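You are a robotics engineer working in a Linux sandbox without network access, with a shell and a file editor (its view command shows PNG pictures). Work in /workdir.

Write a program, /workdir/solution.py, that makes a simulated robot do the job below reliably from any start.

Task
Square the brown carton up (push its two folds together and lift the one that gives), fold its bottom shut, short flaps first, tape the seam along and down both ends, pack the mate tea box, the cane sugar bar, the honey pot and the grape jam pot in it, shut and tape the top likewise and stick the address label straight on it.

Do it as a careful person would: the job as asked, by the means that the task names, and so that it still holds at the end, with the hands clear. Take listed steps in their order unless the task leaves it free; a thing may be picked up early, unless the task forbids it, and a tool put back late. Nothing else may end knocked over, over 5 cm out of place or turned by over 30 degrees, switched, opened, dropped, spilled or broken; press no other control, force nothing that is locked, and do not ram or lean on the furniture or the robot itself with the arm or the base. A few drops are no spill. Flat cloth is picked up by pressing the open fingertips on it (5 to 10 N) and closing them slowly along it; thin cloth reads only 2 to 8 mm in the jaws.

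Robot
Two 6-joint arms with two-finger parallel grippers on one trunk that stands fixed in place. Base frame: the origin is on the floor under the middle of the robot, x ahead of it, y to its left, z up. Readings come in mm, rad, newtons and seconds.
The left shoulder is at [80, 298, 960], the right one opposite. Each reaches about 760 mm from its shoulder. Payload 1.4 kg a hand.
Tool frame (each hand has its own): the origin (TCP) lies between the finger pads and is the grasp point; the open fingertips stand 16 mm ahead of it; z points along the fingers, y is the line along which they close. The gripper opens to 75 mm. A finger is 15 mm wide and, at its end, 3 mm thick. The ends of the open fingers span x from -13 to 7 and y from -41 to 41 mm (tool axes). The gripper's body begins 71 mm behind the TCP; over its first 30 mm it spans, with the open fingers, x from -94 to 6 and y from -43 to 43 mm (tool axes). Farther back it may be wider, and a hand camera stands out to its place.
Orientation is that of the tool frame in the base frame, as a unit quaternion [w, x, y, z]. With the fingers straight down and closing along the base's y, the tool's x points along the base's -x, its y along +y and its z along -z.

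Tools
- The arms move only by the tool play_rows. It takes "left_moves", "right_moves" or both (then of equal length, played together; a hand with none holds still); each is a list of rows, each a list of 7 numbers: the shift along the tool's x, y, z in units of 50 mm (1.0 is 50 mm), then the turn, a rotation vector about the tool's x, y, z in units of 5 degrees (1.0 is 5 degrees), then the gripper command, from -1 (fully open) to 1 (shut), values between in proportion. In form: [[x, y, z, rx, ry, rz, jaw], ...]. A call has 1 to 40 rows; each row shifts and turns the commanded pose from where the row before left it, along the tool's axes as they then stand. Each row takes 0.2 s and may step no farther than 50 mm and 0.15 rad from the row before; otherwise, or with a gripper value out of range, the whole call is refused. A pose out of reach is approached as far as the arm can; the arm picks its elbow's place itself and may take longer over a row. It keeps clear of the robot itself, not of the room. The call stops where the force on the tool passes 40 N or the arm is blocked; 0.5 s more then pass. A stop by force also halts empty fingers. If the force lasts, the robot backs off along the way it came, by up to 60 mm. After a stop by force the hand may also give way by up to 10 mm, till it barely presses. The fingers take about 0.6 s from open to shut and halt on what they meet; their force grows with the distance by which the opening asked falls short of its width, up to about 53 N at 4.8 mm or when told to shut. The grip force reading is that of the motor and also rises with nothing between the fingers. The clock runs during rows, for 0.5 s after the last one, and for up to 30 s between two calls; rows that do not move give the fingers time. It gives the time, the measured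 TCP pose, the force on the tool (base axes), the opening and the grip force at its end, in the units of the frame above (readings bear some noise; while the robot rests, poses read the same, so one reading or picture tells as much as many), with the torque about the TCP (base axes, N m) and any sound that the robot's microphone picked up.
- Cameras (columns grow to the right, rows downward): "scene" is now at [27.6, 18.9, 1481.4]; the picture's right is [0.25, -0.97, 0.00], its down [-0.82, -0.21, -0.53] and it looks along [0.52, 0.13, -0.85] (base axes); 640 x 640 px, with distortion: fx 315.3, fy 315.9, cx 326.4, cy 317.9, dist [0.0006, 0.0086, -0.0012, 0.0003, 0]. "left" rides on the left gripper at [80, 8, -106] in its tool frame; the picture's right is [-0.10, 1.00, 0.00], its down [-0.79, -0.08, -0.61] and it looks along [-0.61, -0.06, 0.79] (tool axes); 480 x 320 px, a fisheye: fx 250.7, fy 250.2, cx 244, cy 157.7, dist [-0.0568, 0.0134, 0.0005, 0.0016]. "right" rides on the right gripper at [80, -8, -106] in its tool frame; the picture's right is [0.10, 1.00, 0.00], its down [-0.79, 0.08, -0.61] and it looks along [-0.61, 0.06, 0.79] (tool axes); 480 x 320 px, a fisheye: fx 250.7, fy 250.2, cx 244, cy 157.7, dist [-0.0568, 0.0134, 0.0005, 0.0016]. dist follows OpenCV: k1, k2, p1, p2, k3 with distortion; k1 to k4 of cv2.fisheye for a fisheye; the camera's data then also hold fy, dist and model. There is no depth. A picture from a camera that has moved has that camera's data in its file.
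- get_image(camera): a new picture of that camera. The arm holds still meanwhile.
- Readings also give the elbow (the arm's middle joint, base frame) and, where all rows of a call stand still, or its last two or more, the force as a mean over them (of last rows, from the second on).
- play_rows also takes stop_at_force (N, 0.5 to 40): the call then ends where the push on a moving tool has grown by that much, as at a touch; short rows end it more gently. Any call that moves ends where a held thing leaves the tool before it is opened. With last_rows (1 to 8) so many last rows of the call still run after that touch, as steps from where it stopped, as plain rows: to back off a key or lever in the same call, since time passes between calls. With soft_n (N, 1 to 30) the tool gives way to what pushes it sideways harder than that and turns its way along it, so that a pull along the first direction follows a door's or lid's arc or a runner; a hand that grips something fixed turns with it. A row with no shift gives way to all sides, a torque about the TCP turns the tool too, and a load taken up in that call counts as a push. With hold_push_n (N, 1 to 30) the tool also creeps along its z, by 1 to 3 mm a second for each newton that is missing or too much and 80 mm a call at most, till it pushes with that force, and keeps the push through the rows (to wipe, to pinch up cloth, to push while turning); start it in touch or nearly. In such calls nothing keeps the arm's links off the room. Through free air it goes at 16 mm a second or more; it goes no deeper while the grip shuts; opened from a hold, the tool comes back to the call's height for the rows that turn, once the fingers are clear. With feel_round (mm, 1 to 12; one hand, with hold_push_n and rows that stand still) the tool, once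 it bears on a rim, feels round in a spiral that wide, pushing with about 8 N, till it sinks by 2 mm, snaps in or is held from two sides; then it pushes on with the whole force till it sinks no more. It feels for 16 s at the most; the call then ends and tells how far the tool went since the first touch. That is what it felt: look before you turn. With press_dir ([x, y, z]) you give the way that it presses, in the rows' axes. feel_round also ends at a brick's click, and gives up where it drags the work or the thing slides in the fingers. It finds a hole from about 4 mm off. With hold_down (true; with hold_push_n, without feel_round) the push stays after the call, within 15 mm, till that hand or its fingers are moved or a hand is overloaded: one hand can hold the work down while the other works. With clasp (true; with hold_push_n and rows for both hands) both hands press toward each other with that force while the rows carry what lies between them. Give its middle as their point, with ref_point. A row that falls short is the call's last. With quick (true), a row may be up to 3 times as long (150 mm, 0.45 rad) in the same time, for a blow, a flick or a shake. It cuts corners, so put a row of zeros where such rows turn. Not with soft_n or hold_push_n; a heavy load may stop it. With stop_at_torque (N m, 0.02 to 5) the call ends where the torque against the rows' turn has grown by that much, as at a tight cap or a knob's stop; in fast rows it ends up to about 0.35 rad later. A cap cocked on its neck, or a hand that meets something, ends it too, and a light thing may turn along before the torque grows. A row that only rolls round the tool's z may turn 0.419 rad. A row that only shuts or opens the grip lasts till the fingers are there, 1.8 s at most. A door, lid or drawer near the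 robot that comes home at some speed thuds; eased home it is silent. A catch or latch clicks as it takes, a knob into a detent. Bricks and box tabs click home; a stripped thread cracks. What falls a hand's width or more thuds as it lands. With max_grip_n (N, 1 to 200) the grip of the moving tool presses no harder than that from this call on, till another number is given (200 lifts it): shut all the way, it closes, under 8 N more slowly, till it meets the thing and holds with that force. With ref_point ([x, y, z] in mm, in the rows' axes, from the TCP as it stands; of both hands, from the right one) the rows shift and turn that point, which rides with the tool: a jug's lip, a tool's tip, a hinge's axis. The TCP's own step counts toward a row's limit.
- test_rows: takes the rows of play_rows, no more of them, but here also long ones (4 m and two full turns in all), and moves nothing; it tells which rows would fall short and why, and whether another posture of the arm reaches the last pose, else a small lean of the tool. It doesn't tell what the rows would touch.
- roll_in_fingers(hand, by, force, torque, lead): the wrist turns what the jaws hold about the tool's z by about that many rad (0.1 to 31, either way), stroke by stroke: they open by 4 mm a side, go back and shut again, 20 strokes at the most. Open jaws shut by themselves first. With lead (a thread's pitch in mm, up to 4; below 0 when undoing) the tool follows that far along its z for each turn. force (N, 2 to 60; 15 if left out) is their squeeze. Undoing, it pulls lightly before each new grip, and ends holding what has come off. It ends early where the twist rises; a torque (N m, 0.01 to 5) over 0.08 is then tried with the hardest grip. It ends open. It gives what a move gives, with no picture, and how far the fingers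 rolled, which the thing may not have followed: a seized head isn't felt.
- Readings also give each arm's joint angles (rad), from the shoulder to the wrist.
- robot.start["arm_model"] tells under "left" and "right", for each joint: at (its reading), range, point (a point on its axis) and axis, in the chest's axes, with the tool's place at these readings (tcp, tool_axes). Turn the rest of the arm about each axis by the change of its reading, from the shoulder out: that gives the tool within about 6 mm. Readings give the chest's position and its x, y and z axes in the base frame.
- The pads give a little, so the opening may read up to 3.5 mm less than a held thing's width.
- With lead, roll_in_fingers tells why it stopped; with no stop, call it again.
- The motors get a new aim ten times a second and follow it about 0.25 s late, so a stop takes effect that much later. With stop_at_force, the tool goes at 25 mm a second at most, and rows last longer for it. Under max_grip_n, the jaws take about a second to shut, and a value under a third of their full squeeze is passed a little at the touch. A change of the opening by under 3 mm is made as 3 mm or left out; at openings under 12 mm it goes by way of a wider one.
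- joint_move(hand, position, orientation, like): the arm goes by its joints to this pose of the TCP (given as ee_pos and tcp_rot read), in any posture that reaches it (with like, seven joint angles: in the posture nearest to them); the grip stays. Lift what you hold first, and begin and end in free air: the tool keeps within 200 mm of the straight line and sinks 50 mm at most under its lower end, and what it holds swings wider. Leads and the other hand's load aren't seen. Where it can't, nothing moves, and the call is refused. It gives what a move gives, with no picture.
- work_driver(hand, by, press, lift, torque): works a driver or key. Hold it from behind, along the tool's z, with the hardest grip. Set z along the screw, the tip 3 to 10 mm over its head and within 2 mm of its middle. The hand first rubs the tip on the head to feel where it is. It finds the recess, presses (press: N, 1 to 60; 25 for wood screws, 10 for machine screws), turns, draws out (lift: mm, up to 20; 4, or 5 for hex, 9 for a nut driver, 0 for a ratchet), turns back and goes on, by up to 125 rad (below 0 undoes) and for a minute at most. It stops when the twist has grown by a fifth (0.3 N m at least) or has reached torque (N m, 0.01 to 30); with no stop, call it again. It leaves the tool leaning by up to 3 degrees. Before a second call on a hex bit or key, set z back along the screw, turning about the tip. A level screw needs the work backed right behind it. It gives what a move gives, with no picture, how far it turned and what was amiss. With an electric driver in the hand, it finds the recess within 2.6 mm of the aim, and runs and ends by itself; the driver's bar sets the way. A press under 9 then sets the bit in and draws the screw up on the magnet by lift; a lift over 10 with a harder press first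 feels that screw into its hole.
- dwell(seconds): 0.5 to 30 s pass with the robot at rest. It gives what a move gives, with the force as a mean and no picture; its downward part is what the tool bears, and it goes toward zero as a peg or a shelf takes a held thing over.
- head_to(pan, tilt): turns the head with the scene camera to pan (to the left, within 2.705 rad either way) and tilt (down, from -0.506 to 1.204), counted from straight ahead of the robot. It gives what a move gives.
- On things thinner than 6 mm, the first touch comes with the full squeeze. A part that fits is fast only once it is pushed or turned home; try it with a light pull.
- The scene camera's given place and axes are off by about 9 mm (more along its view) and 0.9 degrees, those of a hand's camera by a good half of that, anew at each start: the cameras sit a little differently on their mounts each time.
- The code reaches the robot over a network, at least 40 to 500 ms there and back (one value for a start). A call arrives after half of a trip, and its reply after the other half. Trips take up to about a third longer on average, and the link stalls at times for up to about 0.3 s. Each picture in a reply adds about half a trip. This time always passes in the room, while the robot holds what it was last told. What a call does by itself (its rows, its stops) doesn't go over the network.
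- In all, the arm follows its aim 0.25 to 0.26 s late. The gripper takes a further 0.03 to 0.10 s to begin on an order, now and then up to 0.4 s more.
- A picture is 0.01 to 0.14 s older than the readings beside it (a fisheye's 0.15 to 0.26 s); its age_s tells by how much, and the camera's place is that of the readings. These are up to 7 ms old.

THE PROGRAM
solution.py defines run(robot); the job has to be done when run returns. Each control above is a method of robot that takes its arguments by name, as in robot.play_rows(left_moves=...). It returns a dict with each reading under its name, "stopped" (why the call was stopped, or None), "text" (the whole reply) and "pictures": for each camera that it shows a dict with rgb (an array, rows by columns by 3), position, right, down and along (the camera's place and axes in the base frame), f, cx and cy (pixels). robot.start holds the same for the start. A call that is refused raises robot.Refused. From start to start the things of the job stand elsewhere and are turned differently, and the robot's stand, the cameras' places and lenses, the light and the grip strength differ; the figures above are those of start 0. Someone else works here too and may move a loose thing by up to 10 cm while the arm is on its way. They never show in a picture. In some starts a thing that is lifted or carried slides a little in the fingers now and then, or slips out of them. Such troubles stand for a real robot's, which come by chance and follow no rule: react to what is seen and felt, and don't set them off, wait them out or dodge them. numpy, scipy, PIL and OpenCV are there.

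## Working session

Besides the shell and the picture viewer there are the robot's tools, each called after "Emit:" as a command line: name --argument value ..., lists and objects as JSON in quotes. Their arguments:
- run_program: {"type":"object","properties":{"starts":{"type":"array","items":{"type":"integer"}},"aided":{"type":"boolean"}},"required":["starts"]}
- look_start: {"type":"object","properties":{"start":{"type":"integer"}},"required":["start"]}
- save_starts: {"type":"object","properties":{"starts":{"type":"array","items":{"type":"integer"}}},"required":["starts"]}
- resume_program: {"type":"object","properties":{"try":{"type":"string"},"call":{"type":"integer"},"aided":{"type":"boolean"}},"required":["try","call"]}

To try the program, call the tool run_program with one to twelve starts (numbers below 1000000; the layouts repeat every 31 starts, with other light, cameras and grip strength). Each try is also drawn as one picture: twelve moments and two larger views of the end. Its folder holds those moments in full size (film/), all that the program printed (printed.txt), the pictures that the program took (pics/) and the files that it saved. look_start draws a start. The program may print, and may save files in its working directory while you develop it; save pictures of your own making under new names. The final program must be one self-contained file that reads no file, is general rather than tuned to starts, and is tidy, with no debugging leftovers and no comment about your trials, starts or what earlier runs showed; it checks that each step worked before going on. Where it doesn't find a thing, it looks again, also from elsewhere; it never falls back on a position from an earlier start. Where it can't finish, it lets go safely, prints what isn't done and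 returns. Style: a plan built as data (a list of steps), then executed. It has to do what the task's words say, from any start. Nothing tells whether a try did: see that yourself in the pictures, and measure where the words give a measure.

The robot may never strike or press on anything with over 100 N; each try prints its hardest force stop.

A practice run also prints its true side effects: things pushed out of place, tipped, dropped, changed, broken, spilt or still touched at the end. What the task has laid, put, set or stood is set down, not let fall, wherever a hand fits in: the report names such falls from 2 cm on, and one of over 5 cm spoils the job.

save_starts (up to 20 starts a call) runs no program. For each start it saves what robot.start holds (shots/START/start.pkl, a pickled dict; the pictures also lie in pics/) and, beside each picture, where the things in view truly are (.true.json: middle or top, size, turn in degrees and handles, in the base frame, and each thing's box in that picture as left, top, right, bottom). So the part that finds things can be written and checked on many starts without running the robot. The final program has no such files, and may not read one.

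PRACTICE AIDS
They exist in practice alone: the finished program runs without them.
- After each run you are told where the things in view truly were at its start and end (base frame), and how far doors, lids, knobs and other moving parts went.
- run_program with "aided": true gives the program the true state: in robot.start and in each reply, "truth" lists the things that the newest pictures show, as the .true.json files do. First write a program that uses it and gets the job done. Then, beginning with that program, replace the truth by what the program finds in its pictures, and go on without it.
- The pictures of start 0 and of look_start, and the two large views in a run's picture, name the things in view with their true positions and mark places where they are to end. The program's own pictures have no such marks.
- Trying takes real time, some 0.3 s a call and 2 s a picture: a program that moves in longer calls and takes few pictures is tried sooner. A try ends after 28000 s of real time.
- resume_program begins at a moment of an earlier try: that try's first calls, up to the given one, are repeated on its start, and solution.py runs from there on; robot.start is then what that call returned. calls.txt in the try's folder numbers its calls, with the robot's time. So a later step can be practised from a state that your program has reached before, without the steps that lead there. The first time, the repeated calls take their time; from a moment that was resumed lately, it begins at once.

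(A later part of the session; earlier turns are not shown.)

```bash
cd /workdir; cat src/70_job.py src/72_carton_steps.py src/76_goods_steps.py src/78_label_steps.py src/80_plan.py
```

```text
# ---------------------------------------------------------------- keeping track of things

TABLE_SPOTS = np.column_stack(grid((420, 620), (-450, -150, 150, 450)))


class Job:
    """The robot, and what it knows of the things on the table."""

    def __init__(self, arms, eyes):
        self.arms, self.eyes = arms, eyes
        self.poses, self.table, self.carton, self.guesses = {}, None, None, []
        self.gun_home = self.gun_ready = self.label_on = None
        self.packed, self.attempt = [], 0

    def around(self, *skip):
        skip += tuple(load.name for load in self.arms.load.values() if load)
        return Bench({name: pose for name, pose in self.poses.items() if name not in skip}, *self.table)

    def everything(self, *skip):
        return FLOOR + self.around(*skip) + self.carton.boxes() if self.carton else UNKNOWN_ROOM

    def park(self):
        for hand in sorted(HANDS, key=lambda hand: -self.arms.tip(hand)[2]):
            self.arms.park(hand, self.everything())

    def expect(self, *states):
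        """Notes how the carton should stand after the next move, and how else it may."""
        self.guesses = [*states, self.carton]

    def look_at_carton(self):
        self.carton = (self.guesses or [self.carton])[0]
        self.park()
        self.carton, self.guesses = self.eyes.carton(self.guesses or [self.carton]), []
        return self.carton

    def views(self, near):
        """Pictures of the table: from the head, and then from above its parts, beginning at `near`."""
        self.park()
        yield self.eyes.look()
        for spot in sorted([near, *TABLE_SPOTS], key=lambda spot: norm(spot - near)):
            cost, path = easiest(vantage_path(hand, self.eyes.mounts[hand], spot, self.everything())
                                 for hand in HANDS if not self.arms.load[hand])
            if cost < 10:
                self.arms.begin({path.hand: path.q[0]}, self.everything(), FULL_OPENING)
                yield self.eyes.look(path.hand)

    def locate(self, name):
        for view in self.views(self.poses.get(name, vec(500, 0))[:2]):
            sights = find_things(view, [name], self.carton)
            if sights:
                self.poses |= sights
                return sights[name]
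        raise Trouble(f"the {name} is nowhere to be seen")

    def confirm(self, name, hand):
        """Finds a thing's pose more exactly from the hand that is about to take it."""
        pose, shown = LOOKS[name].confirm(self.eyes.look(hand), self.poses[name])
        if shown < 0.4:
            raise Trouble(f"the {name} is not where it was")
        self.poses[name] = pose


def survey(job):
    """Calibrates the arms and cameras on the things that lie about, and finds them all."""
    arms, eyes = job.arms, job.eyes

    def take_stock(view):
        sights = find_things(view, LOOKS)
        if "flat" not in sights:
            raise Trouble("the flat carton is not to be seen")
        x, y, yaw = sights["flat"] = right_way_round(view, sights["flat"])
        job.poses = {name: pose for name, pose in sights.items() if name != "flat"} | {"leaflet": find_leaflet(view)}
        job.table, job.carton = find_table(view), lying(vec(x, y, 0) - heading(yaw) * WIDTH / 2, yaw, 2)
        return sights

    job.park()
    arms.call("head_to", pan=HEAD_PANS[job.attempt % len(HEAD_PANS)], tilt=HEAD_TILT)
    views = [eyes.raw("scene")]
    sights = take_stock(views[0])
    for hand in HANDS:
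        for posture in SURVEY_POSTURES[hand]:
            arms.travel(hand, vec(*posture) * DEG, job.everything())
            views.append(eyes.raw(hand))
        arms.park(hand, job.everything())
    if eyes.calibrate(views, {name: sights[name] for name in LANDMARKS if name in sights}) < 0.3:
        raise Trouble("the cameras do not agree on where things are")
    for name in sorted(LOOKS.keys() - take_stock(eyes.look()).keys()):
        job.locate(name)
# ---------------------------------------------------------------- steps with the carton
# Every step looks at how things stand, does what is missing and checks it, so that it can be tried again.

LIFTER_HEIGHTS = (6, 9, 4, 11, 7)


def pinch(arms, *hands):
    arms.grip(0, *hands)
    if min(map(arms.opening, hands)) < 1:
        raise Trouble("the fingers missed the flap")


def touch_table(arms, goals):
    """Brings the fingertips down to postures at the table's top, slowly at the end."""
    above, below = ({hand: backed(hand, q, Z * (TABLE + high - place_of(hand, q)[2])) for hand, q in goals.items()}
                    for high in (18, -1))
    arms.play(above, 12)
    arms.settle(above, 2.5)
    arms.play({hand: loaded(hand, q, -Z * 2) for hand, q in below.items()}, 4)


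def shift_flat(job):
    """Pushes the flat carton about until both hands can get at its folds."""
    arms = job.arms
    for _ in range(6):
        if job.carton.corner > 35 or squaring_paths(job.carton, job.around())[0] < 5:
            return
        path, states = sound(nudging_plan(job.carton, job.around()), "shift the flat carton")
        hand = path.hand
        arms.begin({hand: path.q[0]}, job.everything(), 0)
        job.expect(states[-1])
        touch_table(arms, {hand: path.q[1]})
        arms.play({hand: [loaded(hand, backed(hand, q, -Z * 5), -Z * 2) for q in path.q[2:-1]]}, 10)
        arms.play({hand: path.q[-1]}, 12)
        job.look_at_carton()


def square_up(job):
    """One hand stops the first fold; the other lifts the second and pushes harder and harder, till the carton opens."""
    arms, flat = job.arms, job.carton
    if flat.corner > 35:
        return
    paths, states = sound(squaring_paths(flat, job.around()), "square the carton up")
    stopper, lifter = "left", "right"

    def squeeze(step, force, pace=7):
        carton, q = states[step], paths[lifter].q[step]
        diagonal = unit(carton.axes @ (X * LENGTH + heading(carton.corner) * WIDTH))
        arms.play({stopper: loaded(stopper, paths[stopper].q[step], diagonal * vec(force, force, 0) - Z * (2 + force / 4)),
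                   lifter: loaded(lifter, backed(lifter, q, Z * rise * (step < 3)), -diagonal * force)}, pace)
        return norm(arms.tip(stopper) - arms.tip(lifter))

    def gives(first):
        span = first
        for force in range(9, 24, 2):
            before, span = span, squeeze(3, force, 10)
            if before - span > 3.5 or first - span > 18:
                return True
        return False

    arms.begin({hand: path.q[0] for hand, path in paths.items()}, job.everything(), 0)
    job.expect(states[-1])
    touch_table(arms, {hand: path.q[1] for hand, path in paths.items()})
    height = arms.tip(lifter)[2] + LIFTER_HEIGHTS[job.attempt % len(LIFTER_HEIGHTS)]
    rise = height + 1 - place_of(lifter, paths[lifter].q[1])[2]
    for _ in range(3):
        squeeze(1, 0)
        squeeze(2, 1.5)
        if abs(height - arms.tip(lifter)[2]) < 1.2:
            break
        rise += height - arms.tip(lifter)[2]
    if squeeze(2, 6) < LENGTH + WIDTH * np.cos(flat.corner * DEG) - 14:
        raise Trouble("a finger missed its fold")
    span = squeeze(3, 7)
    opened = flat.corner > 8 or gives(span)
    for step, force in enumerate((6, 5, 4, 4, 4, 1, 0, 0), 4) if opened else ((3, 3), (2, 0), (1, 0)):
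        squeeze(step, force, 9)
    along = flat.axes[:, 0]
    arms.shift({stopper: Z * 70 - along * 20, lifter: Z * 70 + along * 15})
    if job.look_at_carton().corner <= 35:
        raise Trouble("the carton stayed flat")


def carry(job, path, states):
    """Follows a path that ends with one posture for each state of the carton and one for leaving it."""
    arms, hand = job.arms, path.hand
    arms.begin({hand: path.q[0]}, job.everything(), max(48, path.opening))
    job.expect(states[-1])
    arms.play({hand: path.q[1:-len(states)]}, 10)
    pinch(arms, hand)
    arms.play({hand: [loaded(hand, q, Z * 1.3) for q in path.q[-len(states):-2]]}, 12)
    arms.play({hand: loaded(hand, path.q[-2], -Z)}, 6)
    arms.relax(hand)
    arms.grip(40, hand)
    arms.play({hand: path.q[-1]}, 12)
    carton = job.look_at_carton()
    if carton.axes[:, 2] @ states[-1].axes[:, 2] < 0.9:
        raise Trouble("the carton did not come along")


def stand_bottom_up(job):
    if job.carton.axes[2, 2] < 0.7:
        carry(job, *sound(standing_plan(job.carton, job.around()), "stand the carton up"))


def true_up(job):
    """Card springs back, so the corners are bent well past square before the carton is left square."""
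    arms, tube, things = job.arms, job.carton, job.around()
    if abs(tube.corner - 90) < 5:
        return

    def through(place, swing):
        bent = place.but(corner=152, axes=rot_z(swing) @ goal.axes)
        return shaping_paths([tube] + slid(tube, bent) + slid(bent, goal.but(corner=86)), things)

    goal, = sound(closing_place(job), "fold the flaps")
    plans = (through(place, swing) for place in (goal, tube) for swing in (-40, -55, -25))
    paths, states = sound(cheapest(plans, 4), "true the carton up")
    arms.begin({hand: paths[hand].q[0] for hand in HANDS}, job.everything(), 44)
    job.expect(states[-1])
    arms.play({hand: paths[hand].q[1] for hand in HANDS}, 12)
    pinch(arms, *HANDS)
    for step in range(2, len(states) + 1):
        arms.play({hand: paths[hand].q[step] for hand in HANDS}, 12)
    arms.relax(*HANDS)
    arms.grip(40, *HANDS)
    arms.play({hand: paths[hand].q[-1] for hand in HANDS}, 12)
    if abs(job.look_at_carton().corner - 90) >= 5 + job.attempt:
        raise Trouble("the carton is not square")


def awkwardness(job, place):
    """How hard it is at this place to fold the flaps, and to pack the goods that are still to go in."""
    things = job.around()
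    packing = [packing_path(name, vec(480, 380 * SIDE[hand], 0), place, [])[0]
               for name, hand in (("tea", "left"), ("honey", "right")) if name not in job.packed and place.is_taped()]
    return max([long_flap_paths(place, FLOOR + things)[0], *packing]) + things.crowding(place, 25, 55)


def closing_place(job):
    places = closing_places(job.around(), 90 * job.carton.is_taped())
    return cheapest(((awkwardness(job, place), place) for place in places), 4, 12)


def slide_to(job, goal):
    carry(job, *sound(carrying_path(job.carton, goal, job.around(), [2, 3], 0), "slide the carton"))


def bring_within_reach(job):
    """Slides the open carton to where it can be packed and shut."""
    job.carton = job.carton.facing()
    here = awkwardness(job, job.carton) if job.carton.seam_gap() > 64 else 0
    if here > 4.5:
        there, place = closing_place(job)
        if there < here - 2:
            slide_to(job, place)


def fold_short_flaps(job):
    arms, carton = job.arms, job.carton
    if min(carton.upper[:2]) > 60 or max(carton.upper[2:]) > 25:
        return
    paths, = sound(short_flap_paths(carton, FLOOR + job.around()), "fold the short flaps")
    arms.begin({hand: paths[hand].q[0] for hand in HANDS}, job.everything(), 44)
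    job.expect(carton.folded({0: 78, 1: 78}))
    arms.play({hand: paths[hand].pushing[1:-3] for hand in HANDS}, 10)
    arms.play({hand: paths[hand].q[-3:] for hand in HANDS}, 12)
    if min(job.look_at_carton().upper[:2]) <= 60:
        raise Trouble("a short flap stands open")


def fold_long_flaps(job):
    """Folds both long flaps in so far that they spring back no wider than a hand can span."""
    arms, carton = job.arms, job.carton
    if carton.seam_gap() <= 64:
        return
    bridge, turn, push = sound(long_flap_paths(carton, FLOOR + job.around()), "fold the long flaps")
    away, bridged = carton.wall(3)[1], max(carton.upper[2:]) < 25

    def turning(step, force=vec(0, 0, -6)):
        return loaded("left", turn.q[step + 1], force)

    arms.begin({"left": turn.q[0]}, job.everything(), 44)
    job.expect(carton.folded({0: 87, 1: 87, 2: 40, 3: 48}))
    arms.play({"left": turn.q[1]}, 12)
    pinch(arms, "left")
    if bridged:
        arms.travel("right", bridge.q[0], job.everything(), 10)
        arms.play({"right": [bridge.q[1]] + [loaded("right", q, -Z * 4, vec(-45, 0, -30)) for q in bridge.q[2:4]]}, 10)
    arms.play({"left": [turning(step) for step in range(4)]}, 8)
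    if bridged:
        arms.play({"right": bridge.q[4]}, 12)
    arms.play({"left": turning(4)}, 8)
    job.carton = carton.folded({0: 90, 1: 90, 2: 50})
    arms.travel("right", push.q[0], job.everything(), 0)
    arms.play({"right": push.q[1]}, 10)
    pushes = [loaded("right", q, -carton.flap(3, max(0, angle - 15 * (angle < 80)))[2] * force)
              for q, (angle, _, force) in zip(push.q, push.stops)]
    holds = [turning(4, away * 0.6 * force * np.cos(angle * DEG) - Z * 6) for angle, _, force in push.stops]
    arms.play({"right": pushes[2:], "left": holds[2:]}, 8)
    arms.play({"left": [turning(5, -Z * 3), turning(6, -Z * 3)]}, 8)
    arms.play({"left": turn.q[6:3:-1]}, 8)
    arms.play({"right": [push.q[7], push.q[6], backed("right", push.q[5], Z * 20), backed("right", push.q[5], Z * 70)]}, 10)
    arms.relax("left")
    arms.grip(26, "left")
    arms.shift({"left": carton.flap(2, 42)[1] * 15 - arms.pose("left")[1][:, 2] * 40 + Z * 15})
    if job.look_at_carton().seam_gap() > 64:
        raise Trouble("a long flap stands open")


def upend(job):
    """Both hands clasp the carton that stands bottom up, and swing it on to its end."""
    arms = job.arms
    if job.carton.axes[2, 2] > -0.7:
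        return
    paths, states = sound(upending_plan(job.carton, job.around()), "turn the carton over")
    walls, trim, pads = facing_flaps(states[-1], 1), dict.fromkeys(HANDS, vec(0, 0, 0)), {}
    for hand, wall in walls.items():
        pads[hand] = TIP + Y * FULL_OPENING / 2 * np.sign(forward(hand, paths[hand].q[2])[1][:, 1] @ states[0].wall(wall)[1])

    def clasp(step, force, lift):
        """Soft wrists buckle under a hard squeeze, so it is light and the hands are kept opposite each other."""
        goals = {hand: paths[hand].q[step + 2] for hand in HANDS}
        normals = {hand: states[step].wall(walls[hand])[1] for hand in HANDS}
        arms.play({hand: loaded(hand, backed(hand, q, trim[hand]), Z * lift - normals[hand] * force, pads[hand])
                   for hand, q in goals.items()}, 10)
        for hand, q in goals.items():
            miss = place_of(hand, q) - arms.tip(hand)
            trim[hand] = trim[hand] + (miss - normals[hand] * (miss @ normals[hand])) * 0.4 * (lift > 0)
        if norm(arms.tip("left", pads["left"]) - arms.tip("right", pads["right"])) < WIDTH - 10:
            raise Trouble("the carton slipped from between the hands")

    arms.begin({hand: paths[hand].q[0] for hand in HANDS}, job.everything(), FULL_OPENING)
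    job.expect(states[-1])
    arms.play({hand: paths[hand].q[1] for hand in HANDS}, 12)
    arms.settle({hand: paths[hand].q[1] for hand in HANDS}, 2.5)
    last = len(states) - 1
    lifting = [(step, 5.5, 0.65 * (step < 7)) for step in range(1, last)]
    for stage in [(0, 1, 0), (0, 5.5, 0), *lifting, (last, 5.5, -1), (last, 0, 0)]:
        clasp(*stage)
    arms.play({hand: paths[hand].q[-2:] for hand in HANDS}, 12)
    if job.look_at_carton().axes[2, 2] < -0.7:
        raise Trouble("the carton fell back")


def set_on_bottom(job):
    if job.carton.axes[2, 2] < 0.7:
        carry(job, *sound(righting_plan(job.carton, job.around()), "set the carton on its bottom"))
# ---------------------------------------------------------------- steps with the goods


def take_goods(job, name, plan):
    """Takes one of the goods as the plan for its pose has it; gives the hand's path and the thing's new pose."""
    arms = job.arms
    job.locate(name)
    for stop in (0, 1):
        path, *_ = sound(plan(job.poses[name]), "move the " + name)
        arms.begin({path.hand: path.q[stop]}, job.everything(), FULL_OPENING)
        job.confirm(name, path.hand)
    path, held, pose = sound(plan(job.poses[name]), "move the " + name)
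    hand = path.hand
    arms.begin({hand: path.q[1]}, job.everything(), FULL_OPENING)
    for q in path.q[1:3]:
        arms.play({hand: q}, 12)
        arms.settle({hand: q}, 2.5)
    arms.grip(0, hand, max_grip_n=25)
    arms.grip(0, hand)
    if not held.is_held(arms.opening(hand)):
        raise Trouble(f"the fingers missed the {name}")
    arms.load[hand], held.way_back = held, path.q[3:1:-1]
    arms.play({hand: path.q[3]}, 15)
    return path, pose


def set_down(job, hand, stops):
    """Lowers what the hand holds through these postures, and lets go of it once it stands."""
    arms, held = job.arms, job.arms.load[hand]
    arms.travel(hand, stops[0], job.everything(), pace=30)
    for q in stops[1:]:
        arms.play({hand: q}, 12)
        if arms.tip(hand)[2] > place_of(hand, q)[2] + 18:
            raise Trouble(f"the {held.name} met something on its way down")
        arms.settle({hand: q}, 2.5)
    arms.load[hand] = None
    arms.play({hand: backed(hand, stops[-1], -Z * 7)}, 6)
    arms.grip(held.width + 12, hand, max_grip_n=200)
    arms.play({hand: stops[-2::-1]}, 15)


def park_goods(job, name, reserved, carton):
    path, pose = take_goods(job, name, lambda pose: parking_plan(name, pose, job.around(name), reserved, carton))
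    set_down(job, path.hand, path.q[[4, 7, 9]])
    job.poses[name] = pose


def clear_away(job):
    """Moves the goods that are in the way of the work, or that could not be packed from where they stand."""
    reserved = [WORKING_ROOM] + squaring_room(job.carton, job.around(*GOODS))
    place = closing_places(job.around(*GOODS), 90)[0]
    for name in [*GOODS] * 2:
        pose, things = job.poses[name], job.around(name)
        room = min(box.distance(vec(*pose[:2], TABLE)) for box in reserved)
        if room < GOODS[name][0] / 2 - 10 or packing_path(name, pose, place, things)[0] > 6:
            if parking_plan(name, pose, things, reserved, place)[0] <= 20:
                park_goods(job, name, reserved, place)


def pack(job, name):
    if name in job.packed:
        return
    if packing_path(name, job.poses[name], job.carton, job.around(name))[0] > 8:
        park_goods(job, name, [WORKING_ROOM], job.carton)
    path, _ = take_goods(job, name, lambda pose: packing_path(name, pose, job.carton, job.around(name)))
    set_down(job, path.hand, path.q[4:])
    job.packed.append(name)
    del job.poses[name]
    job.look_at_carton()
# ---------------------------------------------------------------- steps with the label


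def find_label_on_carton(job):
    job.park()
    middle = job.carton.centre[:2]
    pose, shown = STUCK_LABEL.find(job.eyes.look(), middle - 90, middle + 90)
    if shown < 0.3:
        raise Trouble("the label is not on the carton")
    yaw = bearing(job.carton.axes[:, 0])
    job.label_on = vec(*pose[:2], yaw + wrap(pose[2] - yaw, 180))
    return job.label_on


def stick_label(job):
    """Peels the label off its feeder and lays it on the carton's top."""
    arms = job.arms
    if job.label_on is not None:
        return
    pose = job.locate("label")
    path, = sound(label_path(pose, job.carton, FLOOR + job.around("label") + solids("label", pose)[:1]), "stick the label on")
    hand, (peeling, sticking) = path.hand, np.split(path.q, [len(PEELING)])
    arms.begin({hand: peeling[0]}, job.everything(), 24)
    for q in peeling[1:3]:
        arms.play({hand: q}, 10)
        arms.settle({hand: q})
    arms.grip(0, hand)
    arms.play({hand: peeling[3:]}, 8)
    arms.travel(hand, sticking[0], job.everything(), pace=25, trailing=DROOPING_LABEL)
    for q in sticking[1:6]:
        arms.play({hand: q}, 8)
        arms.settle({hand: q})
    arms.grip(10, hand)
    arms.play({hand: sticking[6:]}, 6)
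    find_label_on_carton(job)


def smooth_label(job):
    arms = job.arms
    path, = sound(wiping_path(job.label_on, job.carton, FLOOR + job.around()), "smooth the label down")
    hand = path.hand
    arms.begin({hand: path.q[0]}, job.everything(), 0)
    for above, first, last, off in path.q.reshape(-1, 4, 6):
        arms.play({hand: [above, first]}, 10)
        arms.play({hand: [loaded(hand, q, -Z * 3) for q in (first, last)]}, 10)
        arms.play({hand: off}, 10)
    arms.shift({hand: Z * 40})
    if abs(find_label_on_carton(job)[2] - bearing(job.carton.axes[:, 0])) > 10:
        raise Trouble("the label is not straight")
# ---------------------------------------------------------------- the plan
# Each stage is a list of steps. After a trouble the hands are freed, and the stage is gone through anew.

SHUTTING = [bring_within_reach, fold_short_flaps, fold_long_flaps]
TAPING = [turn_for_taping, ready_gun, tape_seam]
PLAN = [("find the things", [survey]),
        ("lay the tape gun ready", [turn_gun]),
        ("make room for the work", [clear_away]),
        ("square the carton up", [shift_flat, square_up, stand_bottom_up, true_up]),
        ("fold the bottom shut", SHUTTING),
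        ("tape the bottom", TAPING + [note_bottom_taped]),
        ("turn the carton over", [put_gun_aside, upend, set_on_bottom]),
        *[("pack the " + name, [bring_within_reach, partial(pack, name=name)]) for name in GOODS],
        ("fold the top shut", SHUTTING),
        ("tape the top", TAPING),
        ("put the tape gun back", [put_gun_aside, put_gun_back]),
        ("stick the label on", [stick_label, smooth_label])]
ATTEMPTS = 5


def draw_off(job, hand):
    """Takes a hand off whatever it was at; it keeps hold of a load."""
    arms, load = job.arms, job.arms.load[hand]
    if load and not load.is_held(arms.opening(hand)):
        job.poses[load.name], arms.load[hand] = vec(*arms.tip(hand)[:2], 0), None
    if arms.is_parked(hand):
        return
    arms.relax(hand)
    if arms.load[hand]:
        arms.shift({hand: Z * np.clip(TABLE + 300 - arms.tip(hand, load.centre)[2], 0, 200)})
    else:
        opening = arms.opening(hand)
        arms.grip(min(opening + 30 * (opening > 1), FULL_OPENING), hand, max_grip_n=200)
        arms.shift({hand: Z * 35 - arms.pose(hand)[1][:, 2] * 50})


def free_hands(job):
    """Takes the hands off their work, puts back what they hold and parks them."""
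    arms = job.arms
    for hand in sorted(HANDS, key=lambda hand: not arms.load[hand]):
        draw_off(job, hand)
    for hand, load in list(arms.load.items()):
        if isinstance(load, GunGrip):
            lay_gun(job, job.gun_home if job.gun_ready is None else job.gun_ready)
        elif load:
            set_down(job, hand, load.way_back)
    job.park()


def take_stock_again(job):
    if job.carton and job.label_on is None:
        job.look_at_carton()
        job.poses |= find_things(job.eyes.look(), job.poses, job.carton)


def succeeds(job, steps, what):
    try:
        for step in steps:
            step(job)
    except Trouble as trouble:
        print(f"Trouble in trying to {what}: {trouble}.")
        return False
    return True


def run(robot):
    arms = Arms(robot)
    job = Job(arms, Eyes(arms))
    for number, (what, steps) in enumerate(PLAN):
        for job.attempt in range(ATTEMPTS):
            if succeeds(job, [free_hands, take_stock_again] * bool(job.attempt) + steps, what):
                break
        else:
            succeeds(job, [free_hands], "free the hands")
            print("Not done:", "; ".join(what for what, _ in PLAN[number:]) + ".")
            return
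    print("The carton is packed, taped and labelled.")
```

```bash
cd /workdir; cat src/62_gun_plans.py src/74_tape_steps.py; cat dev/mk.sh; cat dev/harness.py 2>/dev/null || ls dev
```

```text
# ---------------------------------------------------------------- ways of handling the tape gun
# The gun's frame has its origin in the roller, x away from the handle and y toward the roll.

ROLLER, HUB = 12.0, vec(-104, 65, 0)
GUN_BALLS = np.array([(*(HUB + heading(angle) * 30 + Z * side), 24) for angle in range(0, 360, 60) for side in (-6, 6)]
                     + [(x, 34.5, 0, 16) for x in range(-274, -169, 25)] + [(-45, 28, z, 10) for z in (-14, 14)])
END = LENGTH / 2 + CARD / 2
TOP = HEIGHT / 2 + CARD
TAIL, HOLD_PLACE = 48.0, -78.0


class GunGrip:
    """How the right hand holds the gun: its fingertips and axes in the gun's frame, and the gun's parts in the hand's."""

    name, weight = "gun", 4.6

    def __init__(self, tip, axes):
        self.tip, self.axes = tip, axes
        self.at, self.centre = self.in_hand(vec(0, 0, 0)), self.in_hand(vec(-120, 55, 0))
        self.balls = np.column_stack([self.in_hand(GUN_BALLS[:, :3]), GUN_BALLS[:, 3]])

    def in_hand(self, points):
        return (points - self.tip) @ self.axes + TIP

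    def is_held(self, opening):
        return 17 < opening < 27

    def slid(self, change):
        return GunGrip(self.tip + change[:3], from_rotvec(change[3:] * DEG) @ self.axes)


GUN_GRIPS = CARRYING_GRIP, TAPING_GRIP = (GunGrip(vec(-194, 34.5, -16), pointing(0, 15)),
                                          GunGrip(vec(-181, 34.5, -16), pointing(0, 10, 0, 180)))


def tape_edges(eye):
    """The edges of the tape on the roll and round the roller: those at its sides, and those below."""
    sides, below = [], []
    for middle, radius, span in ((HUB, 53, 65), (vec(0, 0, 0), ROLLER, 130)):
        lowest = bearing(eye - middle) + np.arccos(radius / norm((eye - middle)[:2])) / DEG
        point, *arc = middle + heading(lowest - np.r_[0, np.linspace(20, span, 9)]) * radius
        sides += [line(a + Z * side, b + Z * side, a) for a, b in zip(arc, arc[1:]) for side in (-24, 24)]
        below.append(line(point - Z * 20, point + Z * 20, middle, 5))
    return np.vstack(sides), np.vstack(below)


def fit_grip(view, point, axes, grip):
    """How the scene picture shows the upright gun to sit in a hand at this pose, and how much of the tape's edges shows."""
    images = view.tones[..., 2] + view.tones[..., 0], view.tones[..., 0] - view.tones[..., 1]
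    parts = tape_edges(grip.tip + grip.axes @ ((view.position - point) @ axes - TIP))

    def model(change):
        seat = grip.slid(change)
        return [(view, image, np.stack([point + seat.in_hand(edges[:, 0]) @ axes.T,
                                        *[edges[:, k] @ seat.axes @ axes.T for k in (1, 2)]], 1))
                for image, edges in zip(images, parts)]

    def evidence(change):
        falls = [np.clip(sample(image, at - out * 1.5) - sample(image, at + out * 1.5), -0.5, 0.5)
                 for _, image, edges in model(change) for at, out in [across(view, edges)]]
        return np.nansum(np.concatenate(falls)) - ((change / spread) ** 2).sum() / 4

    spread = vec(6, 1.5, 4, 0.7, 2.5, 0.7)
    first = max(np.column_stack(grid(range(-15, 16, 3), [0], range(-9, 10, 3), [0], range(-7, 8), [0])), key=evidence)
    change, trust = refine(model, np.zeros(6), spread, (2, 2), first=first)
    return grip.slid(change), trust.mean()


def level_gun(pose, high=0):
    """The roller's place and the gun's axes as it lies at a pose on the table, or hangs above it."""
    return vec(*pose[:2], TABLE + 29 + high) - rot_z(pose[2]) @ HUB, rot_z(pose[2])


def gun_path(grip, pose, obstacles):
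    """The right hand's path down to the lying gun."""
    stops = [level_gun(pose, high) for high in (65, 30, 0)]
    return Path("right", [(point, axes @ grip.axes, obstacles, 0) for point, axes in stops], 50, grip.at, roomy=10)


def regrip_pose(home, obstacles):
    """A pose near the gun's own at which the hand can take it both ways round."""
    def crowding(pose):
        point, axes = level_gun(pose)
        room = min((thing.distance(point + GUN_BALLS[:, :3] @ axes.T) - GUN_BALLS[:, 3]).min() for thing in obstacles)
        reach = min(inverse("right", point, axes @ grip.axes, grip.at)[1] for grip in GUN_GRIPS)
        return strain(reach, room, 40) + norm(pose - home) / 150 + abs(pose[1] + 500) / 60

    poses = sorted(np.column_stack(grid(range(480, 621, 20), range(-520, -299, 20), range(20, 71, 10))), key=crowding)
    return cheapest(((effort([gun_path(grip, pose, obstacles) for grip in GUN_GRIPS]) + crowding(pose), pose)
                     for pose in poses), 1.5, 30)


def gun_axes(carton, pitch):
    """The gun upright over the seam, its roller lower than its handle by `pitch`."""
    return rot_z(bearing(carton.axes[:, 0])) @ rot_y(pitch) @ rot_x(90)


STROKE = ((END + 55, TOP + 45, 80), (END + 45, TOP - TAIL, 86), (END + ROLLER, TOP - TAIL, 86), (END + ROLLER, TOP, 86),
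          (END - 10, TOP + ROLLER, 80), (40, TOP + ROLLER, 80), (-40, TOP + ROLLER, 50), (-END + 10, TOP + ROLLER, 38),
          (-END - 2 * ROLLER, TOP, 35), (-END - ROLLER, TOP - TAIL, 35), (-END - ROLLER, TOP - TAIL, 65),
          (-END - 40, TOP + 40, 55))


def taping_paths(carton, obstacles):
    """The gun's stroke, the left hand's hold across the seam at its start, and its hold beside it at its end."""
    shut, grip = carton.folded(dict.fromkeys(range(4), 90)), TAPING_GRIP
    near, more = obstacles + shut.boxes(work=range(4, 8)), vec(-8, -4, 0, 4, 8)
    stroke = Path("right", [(shut.place(x, 0, z), gun_axes(shut, pitch + more) @ grip.axes, near, abs(more) / 10)
                            for x, z, pitch in STROKE], 22, grip.at, grip.balls, stride=50, roomy=10)
    stroke.pitches = [pitch + more[pick] for (_, _, pitch), pick in zip(STROKE, stroke.picks)]
    tilt, roll = grid((10, 20, 30, 40), (0, 180))
    axes, clear = pointing(bearing(shut.axes[:, 0]), tilt, 0, roll), [stroke.balls(step) for step in range(6)]
    gap = FLAP / 2 * (np.sin(carton.upper[3] * DEG) - np.sin(carton.upper[2] * DEG))
    across = Path("left", [(shut.place(HOLD_PLACE, gap * part, TOP + high), axes, near + clear, abs(tilt - 30) / 30)
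                           for high, part in ((95, 1), (64, 1), (50, 1), (2, 0))], FULL_OPENING, rigid=True, roomy=30)
    tilt, lean, roll, place = grid(range(0, 46, 15), range(-45, 1, 15), range(-135, 181, 45), range(-30, 71, 25))
    axes, clear = pointing(bearing(shut.axes[:, 0]), tilt, lean, roll), [stroke.balls(step) for step in range(7, 11)]
    beside = Path("left", [(shut.place(place, 50, TOP + high), axes, near + clear, abs(lean) / 80 + tilt / 50)
                           for high in (45, 2)], 0, rigid=True, roomy=35)
    return effort([stroke, across, beside]), stroke, across, beside


def taping_place(carton, things):
    """The place near this one where the shut carton is taped most easily."""
    places = [carton.but(centre=vec(x, y, carton.centre[2]), axes=rot_z(bearing(vec(x, y, 0) - arm_base("left")) + turn))
              for x, y, turn in zip(*grid(range(450, 531, 20), range(-70, 31, 25), (6, 11)))]
    places.sort(key=lambda place: things.crowding(place, 60, 95) + norm(place.centre - carton.centre) / 150)
    return cheapest(((taping_paths(place, FLOOR + things)[0] + tight(place.room(things)), place) for place in places), 4, 14)
# ---------------------------------------------------------------- steps with the tape gun

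HOLDING = ((44, 1, 75), (38, 2.5, 75), (31, 4.5, 71), (23, 7.5, 64), (14, 11, 57), (5, 14, 52), (2, 15, 52))

def take_gun(job, grip):
    arms = job.arms
    path = gun_path(grip, job.poses["gun"], job.everything("gun"))
    sound((path.strain,), "take the tape gun")
    arms.begin({"right": path.q[0]}, job.everything(), 56)
    arms.play({"right": path.q[1:]}, 12)
    arms.settle({"right": path.q[-1]}, 2.5)
    arms.grip(0, "right")
    if not grip.is_held(arms.opening("right")):
        raise Trouble("the fingers missed the tape gun")
    arms.load["right"], job.gun_home = grip, job.poses["gun"] if job.gun_home is None else job.gun_home
    arms.play({"right": path.q[1::-1]}, 12)


def lay_gun(job, pose):
    arms, grip = job.arms, job.arms.load["right"]
    path = gun_path(grip, pose, job.everything())
    arms.begin({"right": path.q[0]}, job.everything())
    arms.play({"right": [path.q[1], backed("right", path.q[2], -Z * 2)]}, 8)
    job.poses["gun"], arms.load["right"] = pose, None
    arms.play({"right": path.q[2]}, 6)
    arms.relax("right")
    arms.grip(56, "right")
    arms.play({"right": path.q[1::-1]}, 15)


def move_gun(job, goal):
    """Carries the lying gun to a pose, unless it lies about there."""
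    def is_there():
        pose = job.locate("gun")
        return norm(pose[:2] - goal[:2]) < 25 and abs(wrap(pose[2] - goal[2])) < 12

    if not is_there():
        take_gun(job, CARRYING_GRIP)
        lay_gun(job, goal)
        if not is_there():
            raise Trouble("the tape gun does not lie as it should")


def turn_gun(job):
    """Lays the gun out of the way, and so that the hand can take it the way round that taping needs."""
    pose, = sound(regrip_pose(job.poses["gun"], job.everything("gun")[1:]), "turn the tape gun")
    move_gun(job, pose)
    job.gun_ready = pose


def put_gun_aside(job):
    if job.arms.load["right"]:
        lay_gun(job, job.gun_ready)


def put_gun_back(job):
    move_gun(job, job.gun_home)


def turn_for_taping(job):
    job.carton = job.carton.facing()
    if taping_paths(job.carton, FLOOR + job.around())[0] > 5:
        slide_to(job, *sound(taping_place(job.carton, job.around()), "tape the carton"))


def ready_gun(job):
    if effort([gun_path(TAPING_GRIP, job.locate("gun"), job.everything("gun"))]) > 10:
        turn_gun(job)
    take_gun(job, TAPING_GRIP)


def pressing(carton, q, down, along=0.0, aside=0.0):
    """The command under which the left hand bears on the carton's top, as far as its soft wrist can."""
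    inward = unit((carton.centre - place_of("left", q)) * vec(1, 1, 0))
    command = loaded("left", q, (inward / 5 - Z) * down + carton.axes @ vec(along, aside, 0))
    return q + (command - q) * min(1, 100 / norm(place_of("left", command) - place_of("left", q)))


def hold_shut(job):
    """The left hand straddles the seam and presses both long flaps flat; gives its posture.

    The steeper flap shoves the hand aside and so gets steeper still, and therefore the hand is steered against that."""
    arms = job.arms
    for _ in range(3):
        carton = job.carton
        _, across, _ = sound(taping_paths(carton, FLOOR + job.around()), "tape the seam")
        arms.begin({"left": across.q[0]}, job.everything(), min(FULL_OPENING, max(52, carton.seam_gap() + 24)))
        arms.play({"left": across.q[1]}, 12)
        arms.settle({"left": across.q[1]})
        arms.play({"left": across.q[2]}, 8)
        bias = np.clip((carton.upper[2] - carton.upper[3]) / 5, -3, 3)
        for high, force, opening in HOLDING:
            q = backed("left", across.q[3], carton.axes @ vec(0, bias, high - 2))
            off = (arms.tip("left") - carton.centre) @ carton.axes[:, 1] - bias
            arms.asked["left"] = min(arms.asked["left"], opening)
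            arms.play({"left": pressing(carton, q, force, aside=np.clip(-0.2 * off, -0.5 - force / 6, 0.5 + force / 6))}, 6)
        job.carton = job.eyes.carton([carton.folded(dict.fromkeys(range(4), 86))]).folded({0: 90, 1: 90})
        off = (arms.tip("left") - job.carton.centre) @ job.carton.axes
        if min(job.carton.upper[2:]) > 70 and abs(off[1]) < 19 and off[2] < TOP + 10:
            return backed("left", across.q[3], job.carton.place(HOLD_PLACE, off[1], TOP + 2) - place_of("left", across.q[3]))
        arms.relax("left")
        arms.shift({"left": Z * 80})
        job.look_at_carton()
    raise Trouble("the long flaps would not stay under the hand")


class Roller:
    """Rolls the gun over the carton, while the left hand may hold that against a share of the push."""

    def __init__(self, arms, carton):
        self.arms, self.carton, self.hold = arms, carton, None
        self.x = self.z = self.fed_at = None
        self.cut = False

    def to(self, x, z, pitch, push=vec(0, 0, 0)):
        arms, carton, grip = self.arms, self.carton, self.arms.load["right"]
        q = inverse("right", carton.place(x, 0, z), gun_axes(carton, pitch) @ grip.axes, grip.at)[0]
        paths = {"right": loaded("right", q, carton.axes @ push, grip.at)}
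        if self.hold:
            posture, down, share = self.hold
            paths["left"] = pressing(carton, posture, down, -push[0] * share)
        arms.play(paths, 7)
        self.x, y, self.z = (arms.tip("right", grip.at) - carton.centre) @ carton.axes
        sounds = arms.sounds()
        self.fed_at, self.cut = self.x if "rip" in sounds else self.fed_at, self.cut or "snap" in sounds
        if norm(vec(self.x - x, y, self.z - z)) > 28:
            raise Trouble("the roller left its track")
        if self.cut and (self.x > -END or self.z > TOP - TAIL + 14):
            raise Trouble("the tape tore")

    def along_top(self, x, pitch):
        self.to(x, self.z, pitch, -Z * 9 - X)
        if self.fed_at - self.x > 70:
            raise Trouble("the tape does not stick to the top")


def sight_gun(job, posture):
    """Holds the gun upright over the carton and finds how it truly sits in the hand."""
    arms = job.arms
    arms.travel("right", posture, job.everything())
    grip, arms.load["right"] = arms.load["right"], None
    view, arms.load["right"] = job.eyes.look(), grip
    seen, shown = fit_grip(view, *arms.pose("right"), grip)
    if shown > 0.2:
        arms.load["right"] = seen


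def tape_seam(job):
    """Lays one strip up the far end of the carton, along its seam and down its near end, and cuts it off."""
    arms = job.arms
    hold = hold_shut(job)
    carton = job.carton = job.carton.folded(dict.fromkeys(range(4), 90))
    stroke, _, beside = sound(taping_paths(carton, FLOOR + job.around()), "tape the seam")
    pitches, along, roller = stroke.pitches, carton.axes[:, 0], Roller(arms, carton)
    sight_gun(job, stroke.q[0])
    arms.play({"right": stroke.q[1]}, 12)
    arms.sounds()
    roller.to(END + ROLLER - 4, TOP - TAIL, pitches[2], -X / 2)
    roller.hold = hold, 15, 1
    for force in (3, 6):
        roller.to(roller.x, TOP - TAIL, pitches[2], -X * force)
    for z in np.linspace(TOP - TAIL, TOP - 12, 4)[1:]:
        roller.to(roller.x, z, pitches[2], Z - X * 6)
    if roller.fed_at is None:
        raise Trouble("the tape did not take hold")
    edge = roller.x - 5
    roller.to(edge + 5, TOP + 1, pitches[3], -X * 1.5)
    roller.to(edge, TOP + ROLLER + 4, pitches[3] - 3, -X)
    roller.to(edge - 16, TOP + ROLLER - 2, pitches[4], -X - Z)
    roller.to(edge - 18, TOP + ROLLER - 4, pitches[4], -X / 2 - Z * 2.5)
    for x in (edge - 20, 75, 52, 30):
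        roller.along_top(x, pitches[5])
    roller.hold = None
    arms.relax("left")
    arms.shift({"left": Z * 60 - along * 40})
    arms.park("left", job.everything())
    for x in (5, -20, -45, -70):
        roller.along_top(x, np.interp(x, (-END + 10, -40, 40), pitches[7:4:-1]))
    arms.travel("left", beside.q[0], job.everything(), 0)
    arms.play({"left": [beside.q[1], pressing(carton, beside.q[1], 6)]}, 8)
    roller.hold = beside.q[1], 13, 0.5
    roller.to(-END + 14, roller.z, pitches[7], -Z * 6 - X)
    roller.to(-END - 4, roller.z + 2, pitches[8], -X - Z)
    roller.to(-END - ROLLER - 6, roller.z - 4, pitches[8], -X)
    roller.to(-END - ROLLER + 2, TOP - 16, pitches[9], -Z)
    for z, force in zip(np.linspace(TOP - 16, TOP - TAIL, 4), (4, 6, 6, 6)):
        roller.to(roller.x, z, pitches[9], X * force - Z)
    for pitch in np.arange(pitches[9] + 8, pitches[10] + 17, 6):
        roller.to(roller.x, TOP - TAIL, pitch, X * 6 - Z)
        if roller.cut:
            break
    else:
        raise Trouble("the tape was not cut")
    roller.to(roller.x - 14, TOP - TAIL, pitch)
    arms.relax(*HANDS)
    arms.shift({"left": Z * 50, "right": Z * 15 - along * 25})
    arms.travel("right", stroke.q[-1], job.everything())
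    if min(job.look_at_carton().upper[2:]) < 68:
        raise Trouble("the tape does not keep the flaps shut")
    job.carton = job.carton.folded(dict.fromkeys(range(4), 90))


def note_bottom_taped(job):
    """From here on the carton's upper end is the one that is still open."""
    job.carton = job.carton.half_round(0)
#!/bin/bash
# mk.sh files... : src + harness + files + stdin -> solution.py
cd /workdir; (cat src/*.py dev/harness.py "$@"; cat) > solution.py; python3 -m py_compile solution.py; date +%T


# ---- dev harness (not in the final program)
import pickle, sys, time, traceback, base64
np.set_printoptions(precision=1,suppress=True,linewidth=170)
OUT=open('out.txt','w')
def log(*a): print(*a,file=OUT,flush=True)
FRICTION = vec(0.5, 0.8, 0.8, 0.1, 0.08, 0.08)
def _push(self, hand, at=TIP):
    q = self.joints(hand)
    torque = STIFFNESS * (self.aimed(hand) - self.bearing_load(hand, q))
    lever = jacobian(hand, q, self.tip(hand, at))[:3].T
    return np.linalg.lstsq(lever / FRICTION[:, None], torque / FRICTION, rcond=None)[0]
Arms.push=_push
class Spy:
    def __init__(s,robot):
        s.r=robot; s.Refused=robot.Refused; s.start=robot.start; s.T={}; s.n=0; s.calls=[]; s.arms=None; s.snap=None; s.note(robot.start)
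        if 'RESUME' in globals(): s.n=RESUME['n']; s.T=RESUME['T']; s.start=dict(RESUME['reply'])
    def note(s,r):
        for t in r.get('truth',[]):
            o=s.T.get(t['name'])
            if o and 'carton' not in t['name'] and 'gun' not in t['name'] and 'centre' in t and t['centre'][2]<790 and np.linalg.norm(np.subtract(t['centre'],o['centre']))>7: log('#%d MOVED'%s.n,t['name'],np.round(o['centre']),'->',np.round(t['centre']),t.get('tilt'),'since',o['n'])
        for t in r.get('truth',[]): s.T[t['name'].replace('brown carton ','')]=dict(t,n=s.n)
    def __getattr__(s,name):
        def f(**kw):
            r=getattr(s.r,name)(**kw); s.n+=1; s.note(r); a=s.arms
            last=r if 'left_ee_pos' in r else a.reply
            s.calls.append(dict(n=s.n,name=name,kw=kw if name!='play_rows' else list(kw),T=dict(s.T),pictures=r.get('pictures'),truth=r.get('truth'),aim=dict(a.aim),asked=dict(a.asked),
                reply={k:v for k,v in last.items() if k not in('text','pictures','truth')},snap=s.snap and s.snap(),where=[f.name for f in traceback.extract_stack()[-7:-1]]))
            if r.get('stopped'): log('#%d STOP'%s.n,r['stopped'][:200])
            if 'thud' in r.get('heard',''): log('#%d HEARD'%s.n,r['heard'])
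            for k in r:
                if 'out of reach' in k: log('#%d SHORT'%s.n,k[:5],r[k][:120])
            return r
        return f
    def save(s): pickle.dump(dict(start=s.r.start,log=s.calls),open('log.pkl','wb'))
def pic(c): return SPY.arms.call('get_image',camera=c)['pictures'][c]
def true_carton(T=None):
    """z axis: toward the bottom flaps, or up when it stands; from the newest truth of any parts"""
    T=T or SPY.T; fl={k:v for k,v in T.items() if k.endswith('flap')}; new=max(v.get('n',0) for v in fl.values())
    from scipy.optimize import least_squares
    idx={'right':0,'left':1,'back':2,'front':3}
    th=max([(T[k].get('n',0),abs(180*(k[0]=='b')-T[k]['now'])) for k in ('right wall','left wall','back wall') if k in T])[1]
    def build(p):
        ang=lambda e:[T.get('%s %s flap'%(n,e),{'now':0})['now'] for n in idx]
        return Carton(p[:3],from_rotvec(p[3:]),ang('bottom'),ang('top'),th)
    def res(p):
        c=build(p); r=[]
        for k,v in T.items():
            w=k.split(); wt=1 if v.get('n',0)>=new else 1e-3
            if k=='brown carton': r+=list((c.wall(3)[0]-v['centre'])*wt)
            elif w[-1]=='wall': r+=list((c.wall(idx[w[0]])[0]-v['centre'])*wt)
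            elif w[-1]=='flap':
                h,d,n=c.flap(idx[w[0]],v['now'],1 if w[1]=='bottom' else -1); r+=list((h-v['pivot'])*wt)+list((h+d*37.5-v['centre'])*wt)
        return np.array(r)
    s=min((least_squares(res,np.r_[450,0,830,to_rotvec(rot_z(y)@r)]) for y in (-80,10,100,190) for r in (rot_x(0),rot_x(90),rot_x(170),rot_y(90),rot_y(-90))),key=lambda s:s.cost)
    c=build(s.x)
    if c.axes[2,2]<-.7: c=Carton(c.centre,c.axes*vec(1,-1,-1),[c.lower[i] for i in (0,1,3,2)],[c.upper[i] for i in (0,1,3,2)],180-th)
    return c
def cs(c): return 'C%s yaw %.0f up %s corner %.0f U%s L%s'%(c.centre.round().astype(int),bearing(c.axes[:,0]) if abs(c.axes[2,0])<.7 else bearing(c.axes[:,1])-90,(c.axes[:,2]*57.3).round().astype(int),c.corner,np.round(c.upper).astype(int),np.round(c.lower).astype(int))
def like(c,e):
    if e is None: return c
    o=[c,c.half_round(0)]
    if max(c.upper+c.lower)>80 and max(e.upper+e.lower)>80 and min(max(e.upper),max(e.lower))<30: o=[k for k in o if (max(k.lower)>80)==(max(e.lower)>80)] or o
    return max(o+[k.half_round(2) for k in o],key=lambda k:(k.axes*e.axes).sum())
def tru(T):
    return {k:vec(*(T[n]['centre']+rot_z(T[n]['yaw'])@vec(28,9.5,0)*(k=='gun'))[:2],T[n]['yaw']+90*(k=='label')) for k,n in TN.items() if n in T}
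def perr(k,p,t): d=p-t; d[2]=wrap(d[2],{'gun':360,'label':360,'honey':.01,'jam':.01}.get(k,180)); return d
def cerr(c):
    if not SPY.T: return ''
    t=like(true_carton(),c); return 'ERR %s %.0f %.0f %s'%((c.centre-t.centre).round().astype(int),wrap(bearing(c.axes[:,0])-bearing(t.axes[:,0])),c.corner-t.corner,np.round(vec(*c.upper)-t.upper).astype(int))
def freeze(v):
    if isinstance(v,dict): return {k:freeze(x) for k,x in v.items()}
    if isinstance(v,(list,tuple)): return [freeze(x) for x in v]
    if type(v).__name__ in globals() and hasattr(v,'__dict__'): return {'__c':type(v).__name__,**freeze(vars(v))}
    return v
def thaw(v):
    if isinstance(v,list): return [thaw(x) for x in v]
        d={k:thaw(x) for k,x in v.items() if k!='__c'}
        if '__c' not in v: return d
        o=object.__new__(globals()[v['__c']]); o.__dict__.update(d); return o
    return v
TN={'tea':'mate tea box','sugar':'cane sugar bar','honey':'honey pot','jam':'grape jam pot','label':'address label','gun':'red tape gun'}
def I(v): return str(np.round(v).astype(int)).replace('[ ','[')
def hands_rel(c):
    a=SPY.arms; return ' '.join('%s%s F%s w%.0f'%(h[0],I((a.tip(h)-c.centre)@c.axes),I(a.push(h)@c.axes),a.opening(h)) for h in HANDS if not a.is_parked(h))
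def rel(say=''):
    pic('scene'); c=like(true_carton(),JOB.carton); log('#%d'%SPY.n,say,cs(c),hands_rel(c))
_fit=fit_carton; FITS=[]
def fit_carton(view,e):
    r=_fit(view,e); SPY.calls[-1].setdefault('expected',[]).append(freeze(e)); FITS.append('%.0f/%.2f'%r[:2]); return r
_carton=Eyes.carton
def _c(self,g):
    FITS.clear()
    try: c=_carton(self,g)
    except Trouble: log('#%d'%SPY.n,'LOOK FAILED',*FITS,SPY.T and cs(true_carton())); raise
    log('#%d'%SPY.n,'LOOK',*FITS,cs(c),cerr(c),hands_rel(c)); return c
Eyes.carton=_c
_cal=Eyes.calibrate
def _k(self,*a): t=_cal(self,*a); log('calibrated %.2f'%t); return t
Eyes.calibrate=_k
def _wrap_look(kind):
    f=getattr(Look,kind)
    def g(self,view,*a):
        pose,shown=f(self,view,*a); name=([k for k,v in LOOKS.items() if v is self]+['stuck'])[0]; t=tru(SPY.T); tn='label' if name=='stuck' else name
        log('#%d'%SPY.n,kind,name,view.camera,I(pose),'%.2f'%shown,I(perr(tn,pose,t[tn])) if tn in t else ''); return pose,shown
    setattr(Look,kind,g)
_wrap_look('find'); _wrap_look('confirm')
_fg=fit_grip
def fit_grip(view,p,A,grip):
    g,s=_fg(view,p,A,grip); log('#%d'%SPY.n,'GRIP %.2f'%s,(g.tip-grip.tip).round(1),(to_rotvec(g.axes@grip.axes.T)/DEG).round(1)); return g,s
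_to=Roller.to
def _t(self,x,z,pitch,push=vec(0,0,0)):
    a=self.arms; n=SPY.n
    try: _to(self,x,z,pitch,push)
    finally:
        at=a.load['right'].at; log('#%d'%SPY.n,'roll',I([x,z,pitch]),I((a.tip('right',at)-self.carton.centre)@self.carton.axes),I(a.push('right',at)@self.carton.axes),a.reply.get('heard',''),'lag%.0f'%norm(place_of('left',a.aimed('left'))-a.tip('left')) if self.hold else '')
Roller.to=_t
_pack=pack
def pack(job,name):
    new=name not in job.packed; _pack(job,name)
    if new and SPY.T:
        t=SPY.T[TN[name]]; c=like(true_carton(),job.carton); log('packed',name,I((t['centre']-c.centre)@c.axes),round(wrap(t['yaw']-bearing(c.axes[:,0]),180)),t.get('tilt'),t['n'])
for _,st in PLAN:
    for k,s_ in enumerate(st):
        if isinstance(s_,partial): st[k]=partial(pack,**s_.keywords)
def snap():
    return base64.b64encode(pickle.dumps({k:freeze(v) for k,v in vars(JOB).items() if k not in('arms','eyes')}|{'_load':freeze(JOB.arms.load),'_cal':(dict(OFFSET),JOB.eyes.errors,JOB.eyes.mounts)})).decode()
def succeeds(job,steps,what):
    try:
        for step in steps:
            t,n=time.process_time(),SPY.n; step(job)
            if SPY.n>n: SPY.calls[-1]['snap']=snap(); log('== #%d'%SPY.n,getattr(step,'__name__','pack'),'done t=%d cpu %d'%(SPY.arms.reply['time_s'],time.process_time()-t))
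    except Exception as e:
        log('#%d'%SPY.n,'TROUBLE' if isinstance(e,Trouble) else 'CRASH',what+':',e,[(f.name,f.lineno) for f in traceback.extract_tb(sys.exc_info()[2])][-4:]); print('Trouble',what,e); SPY.save()
        return False
    return True
def stages(first=0,last=99,attempts=ATTEMPTS,skip=0):
    """runs PLAN[first:last]; skip = steps left out of the first stage at its first attempt"""
    job=JOB
    for number,(what,steps) in list(enumerate(PLAN))[first:last]:
        for job.attempt in range(attempts):
            if succeeds(job,[free_hands,take_stock_again]+steps if job.attempt else steps[skip*(number==first):],what): break
        else:
            succeeds(job,[free_hands],'free the hands'); log('GAVE UP',what); return
    log('FINISHED')
def dev_run(robot,main):
    global SPY,JOB,RESUME
    if 'RESUMES' in globals(): RESUME=min(RESUMES,key=lambda r:abs(r['reply']['time_s']-robot.start['time_s']) if 'time_s' in robot.start else 0)
    SPY=Spy(robot); a=Arms(SPY); SPY.arms=a; JOB=Job(a,Eyes(a) if 'RESUME' not in globals() else object.__new__(Eyes)); JOB.eyes.arms=a; SPY.snap=snap
    if 'RESUME' in globals():
        a.aim={h:np.array(v) for h,v in RESUME['aim'].items()}; a.asked=RESUME['asked']
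        if RESUME['snap']:
            d=thaw(pickle.loads(base64.b64decode(RESUME['snap']))); a.load=d.pop('_load'); off,JOB.eyes.errors,JOB.eyes.mounts=d.pop('_cal'); [set_offset(h,off[h]) for h in HANDS]; vars(JOB).update(d)
    try: main(a)
    except Exception:
        log("CRASH",repr(sys.exc_info()[1]),[(f.name,f.lineno) for f in traceback.extract_tb(sys.exc_info()[2])][-4:]); print('CRASH')
    finally: SPY.save()
def run(robot): dev_run(robot,main)
```

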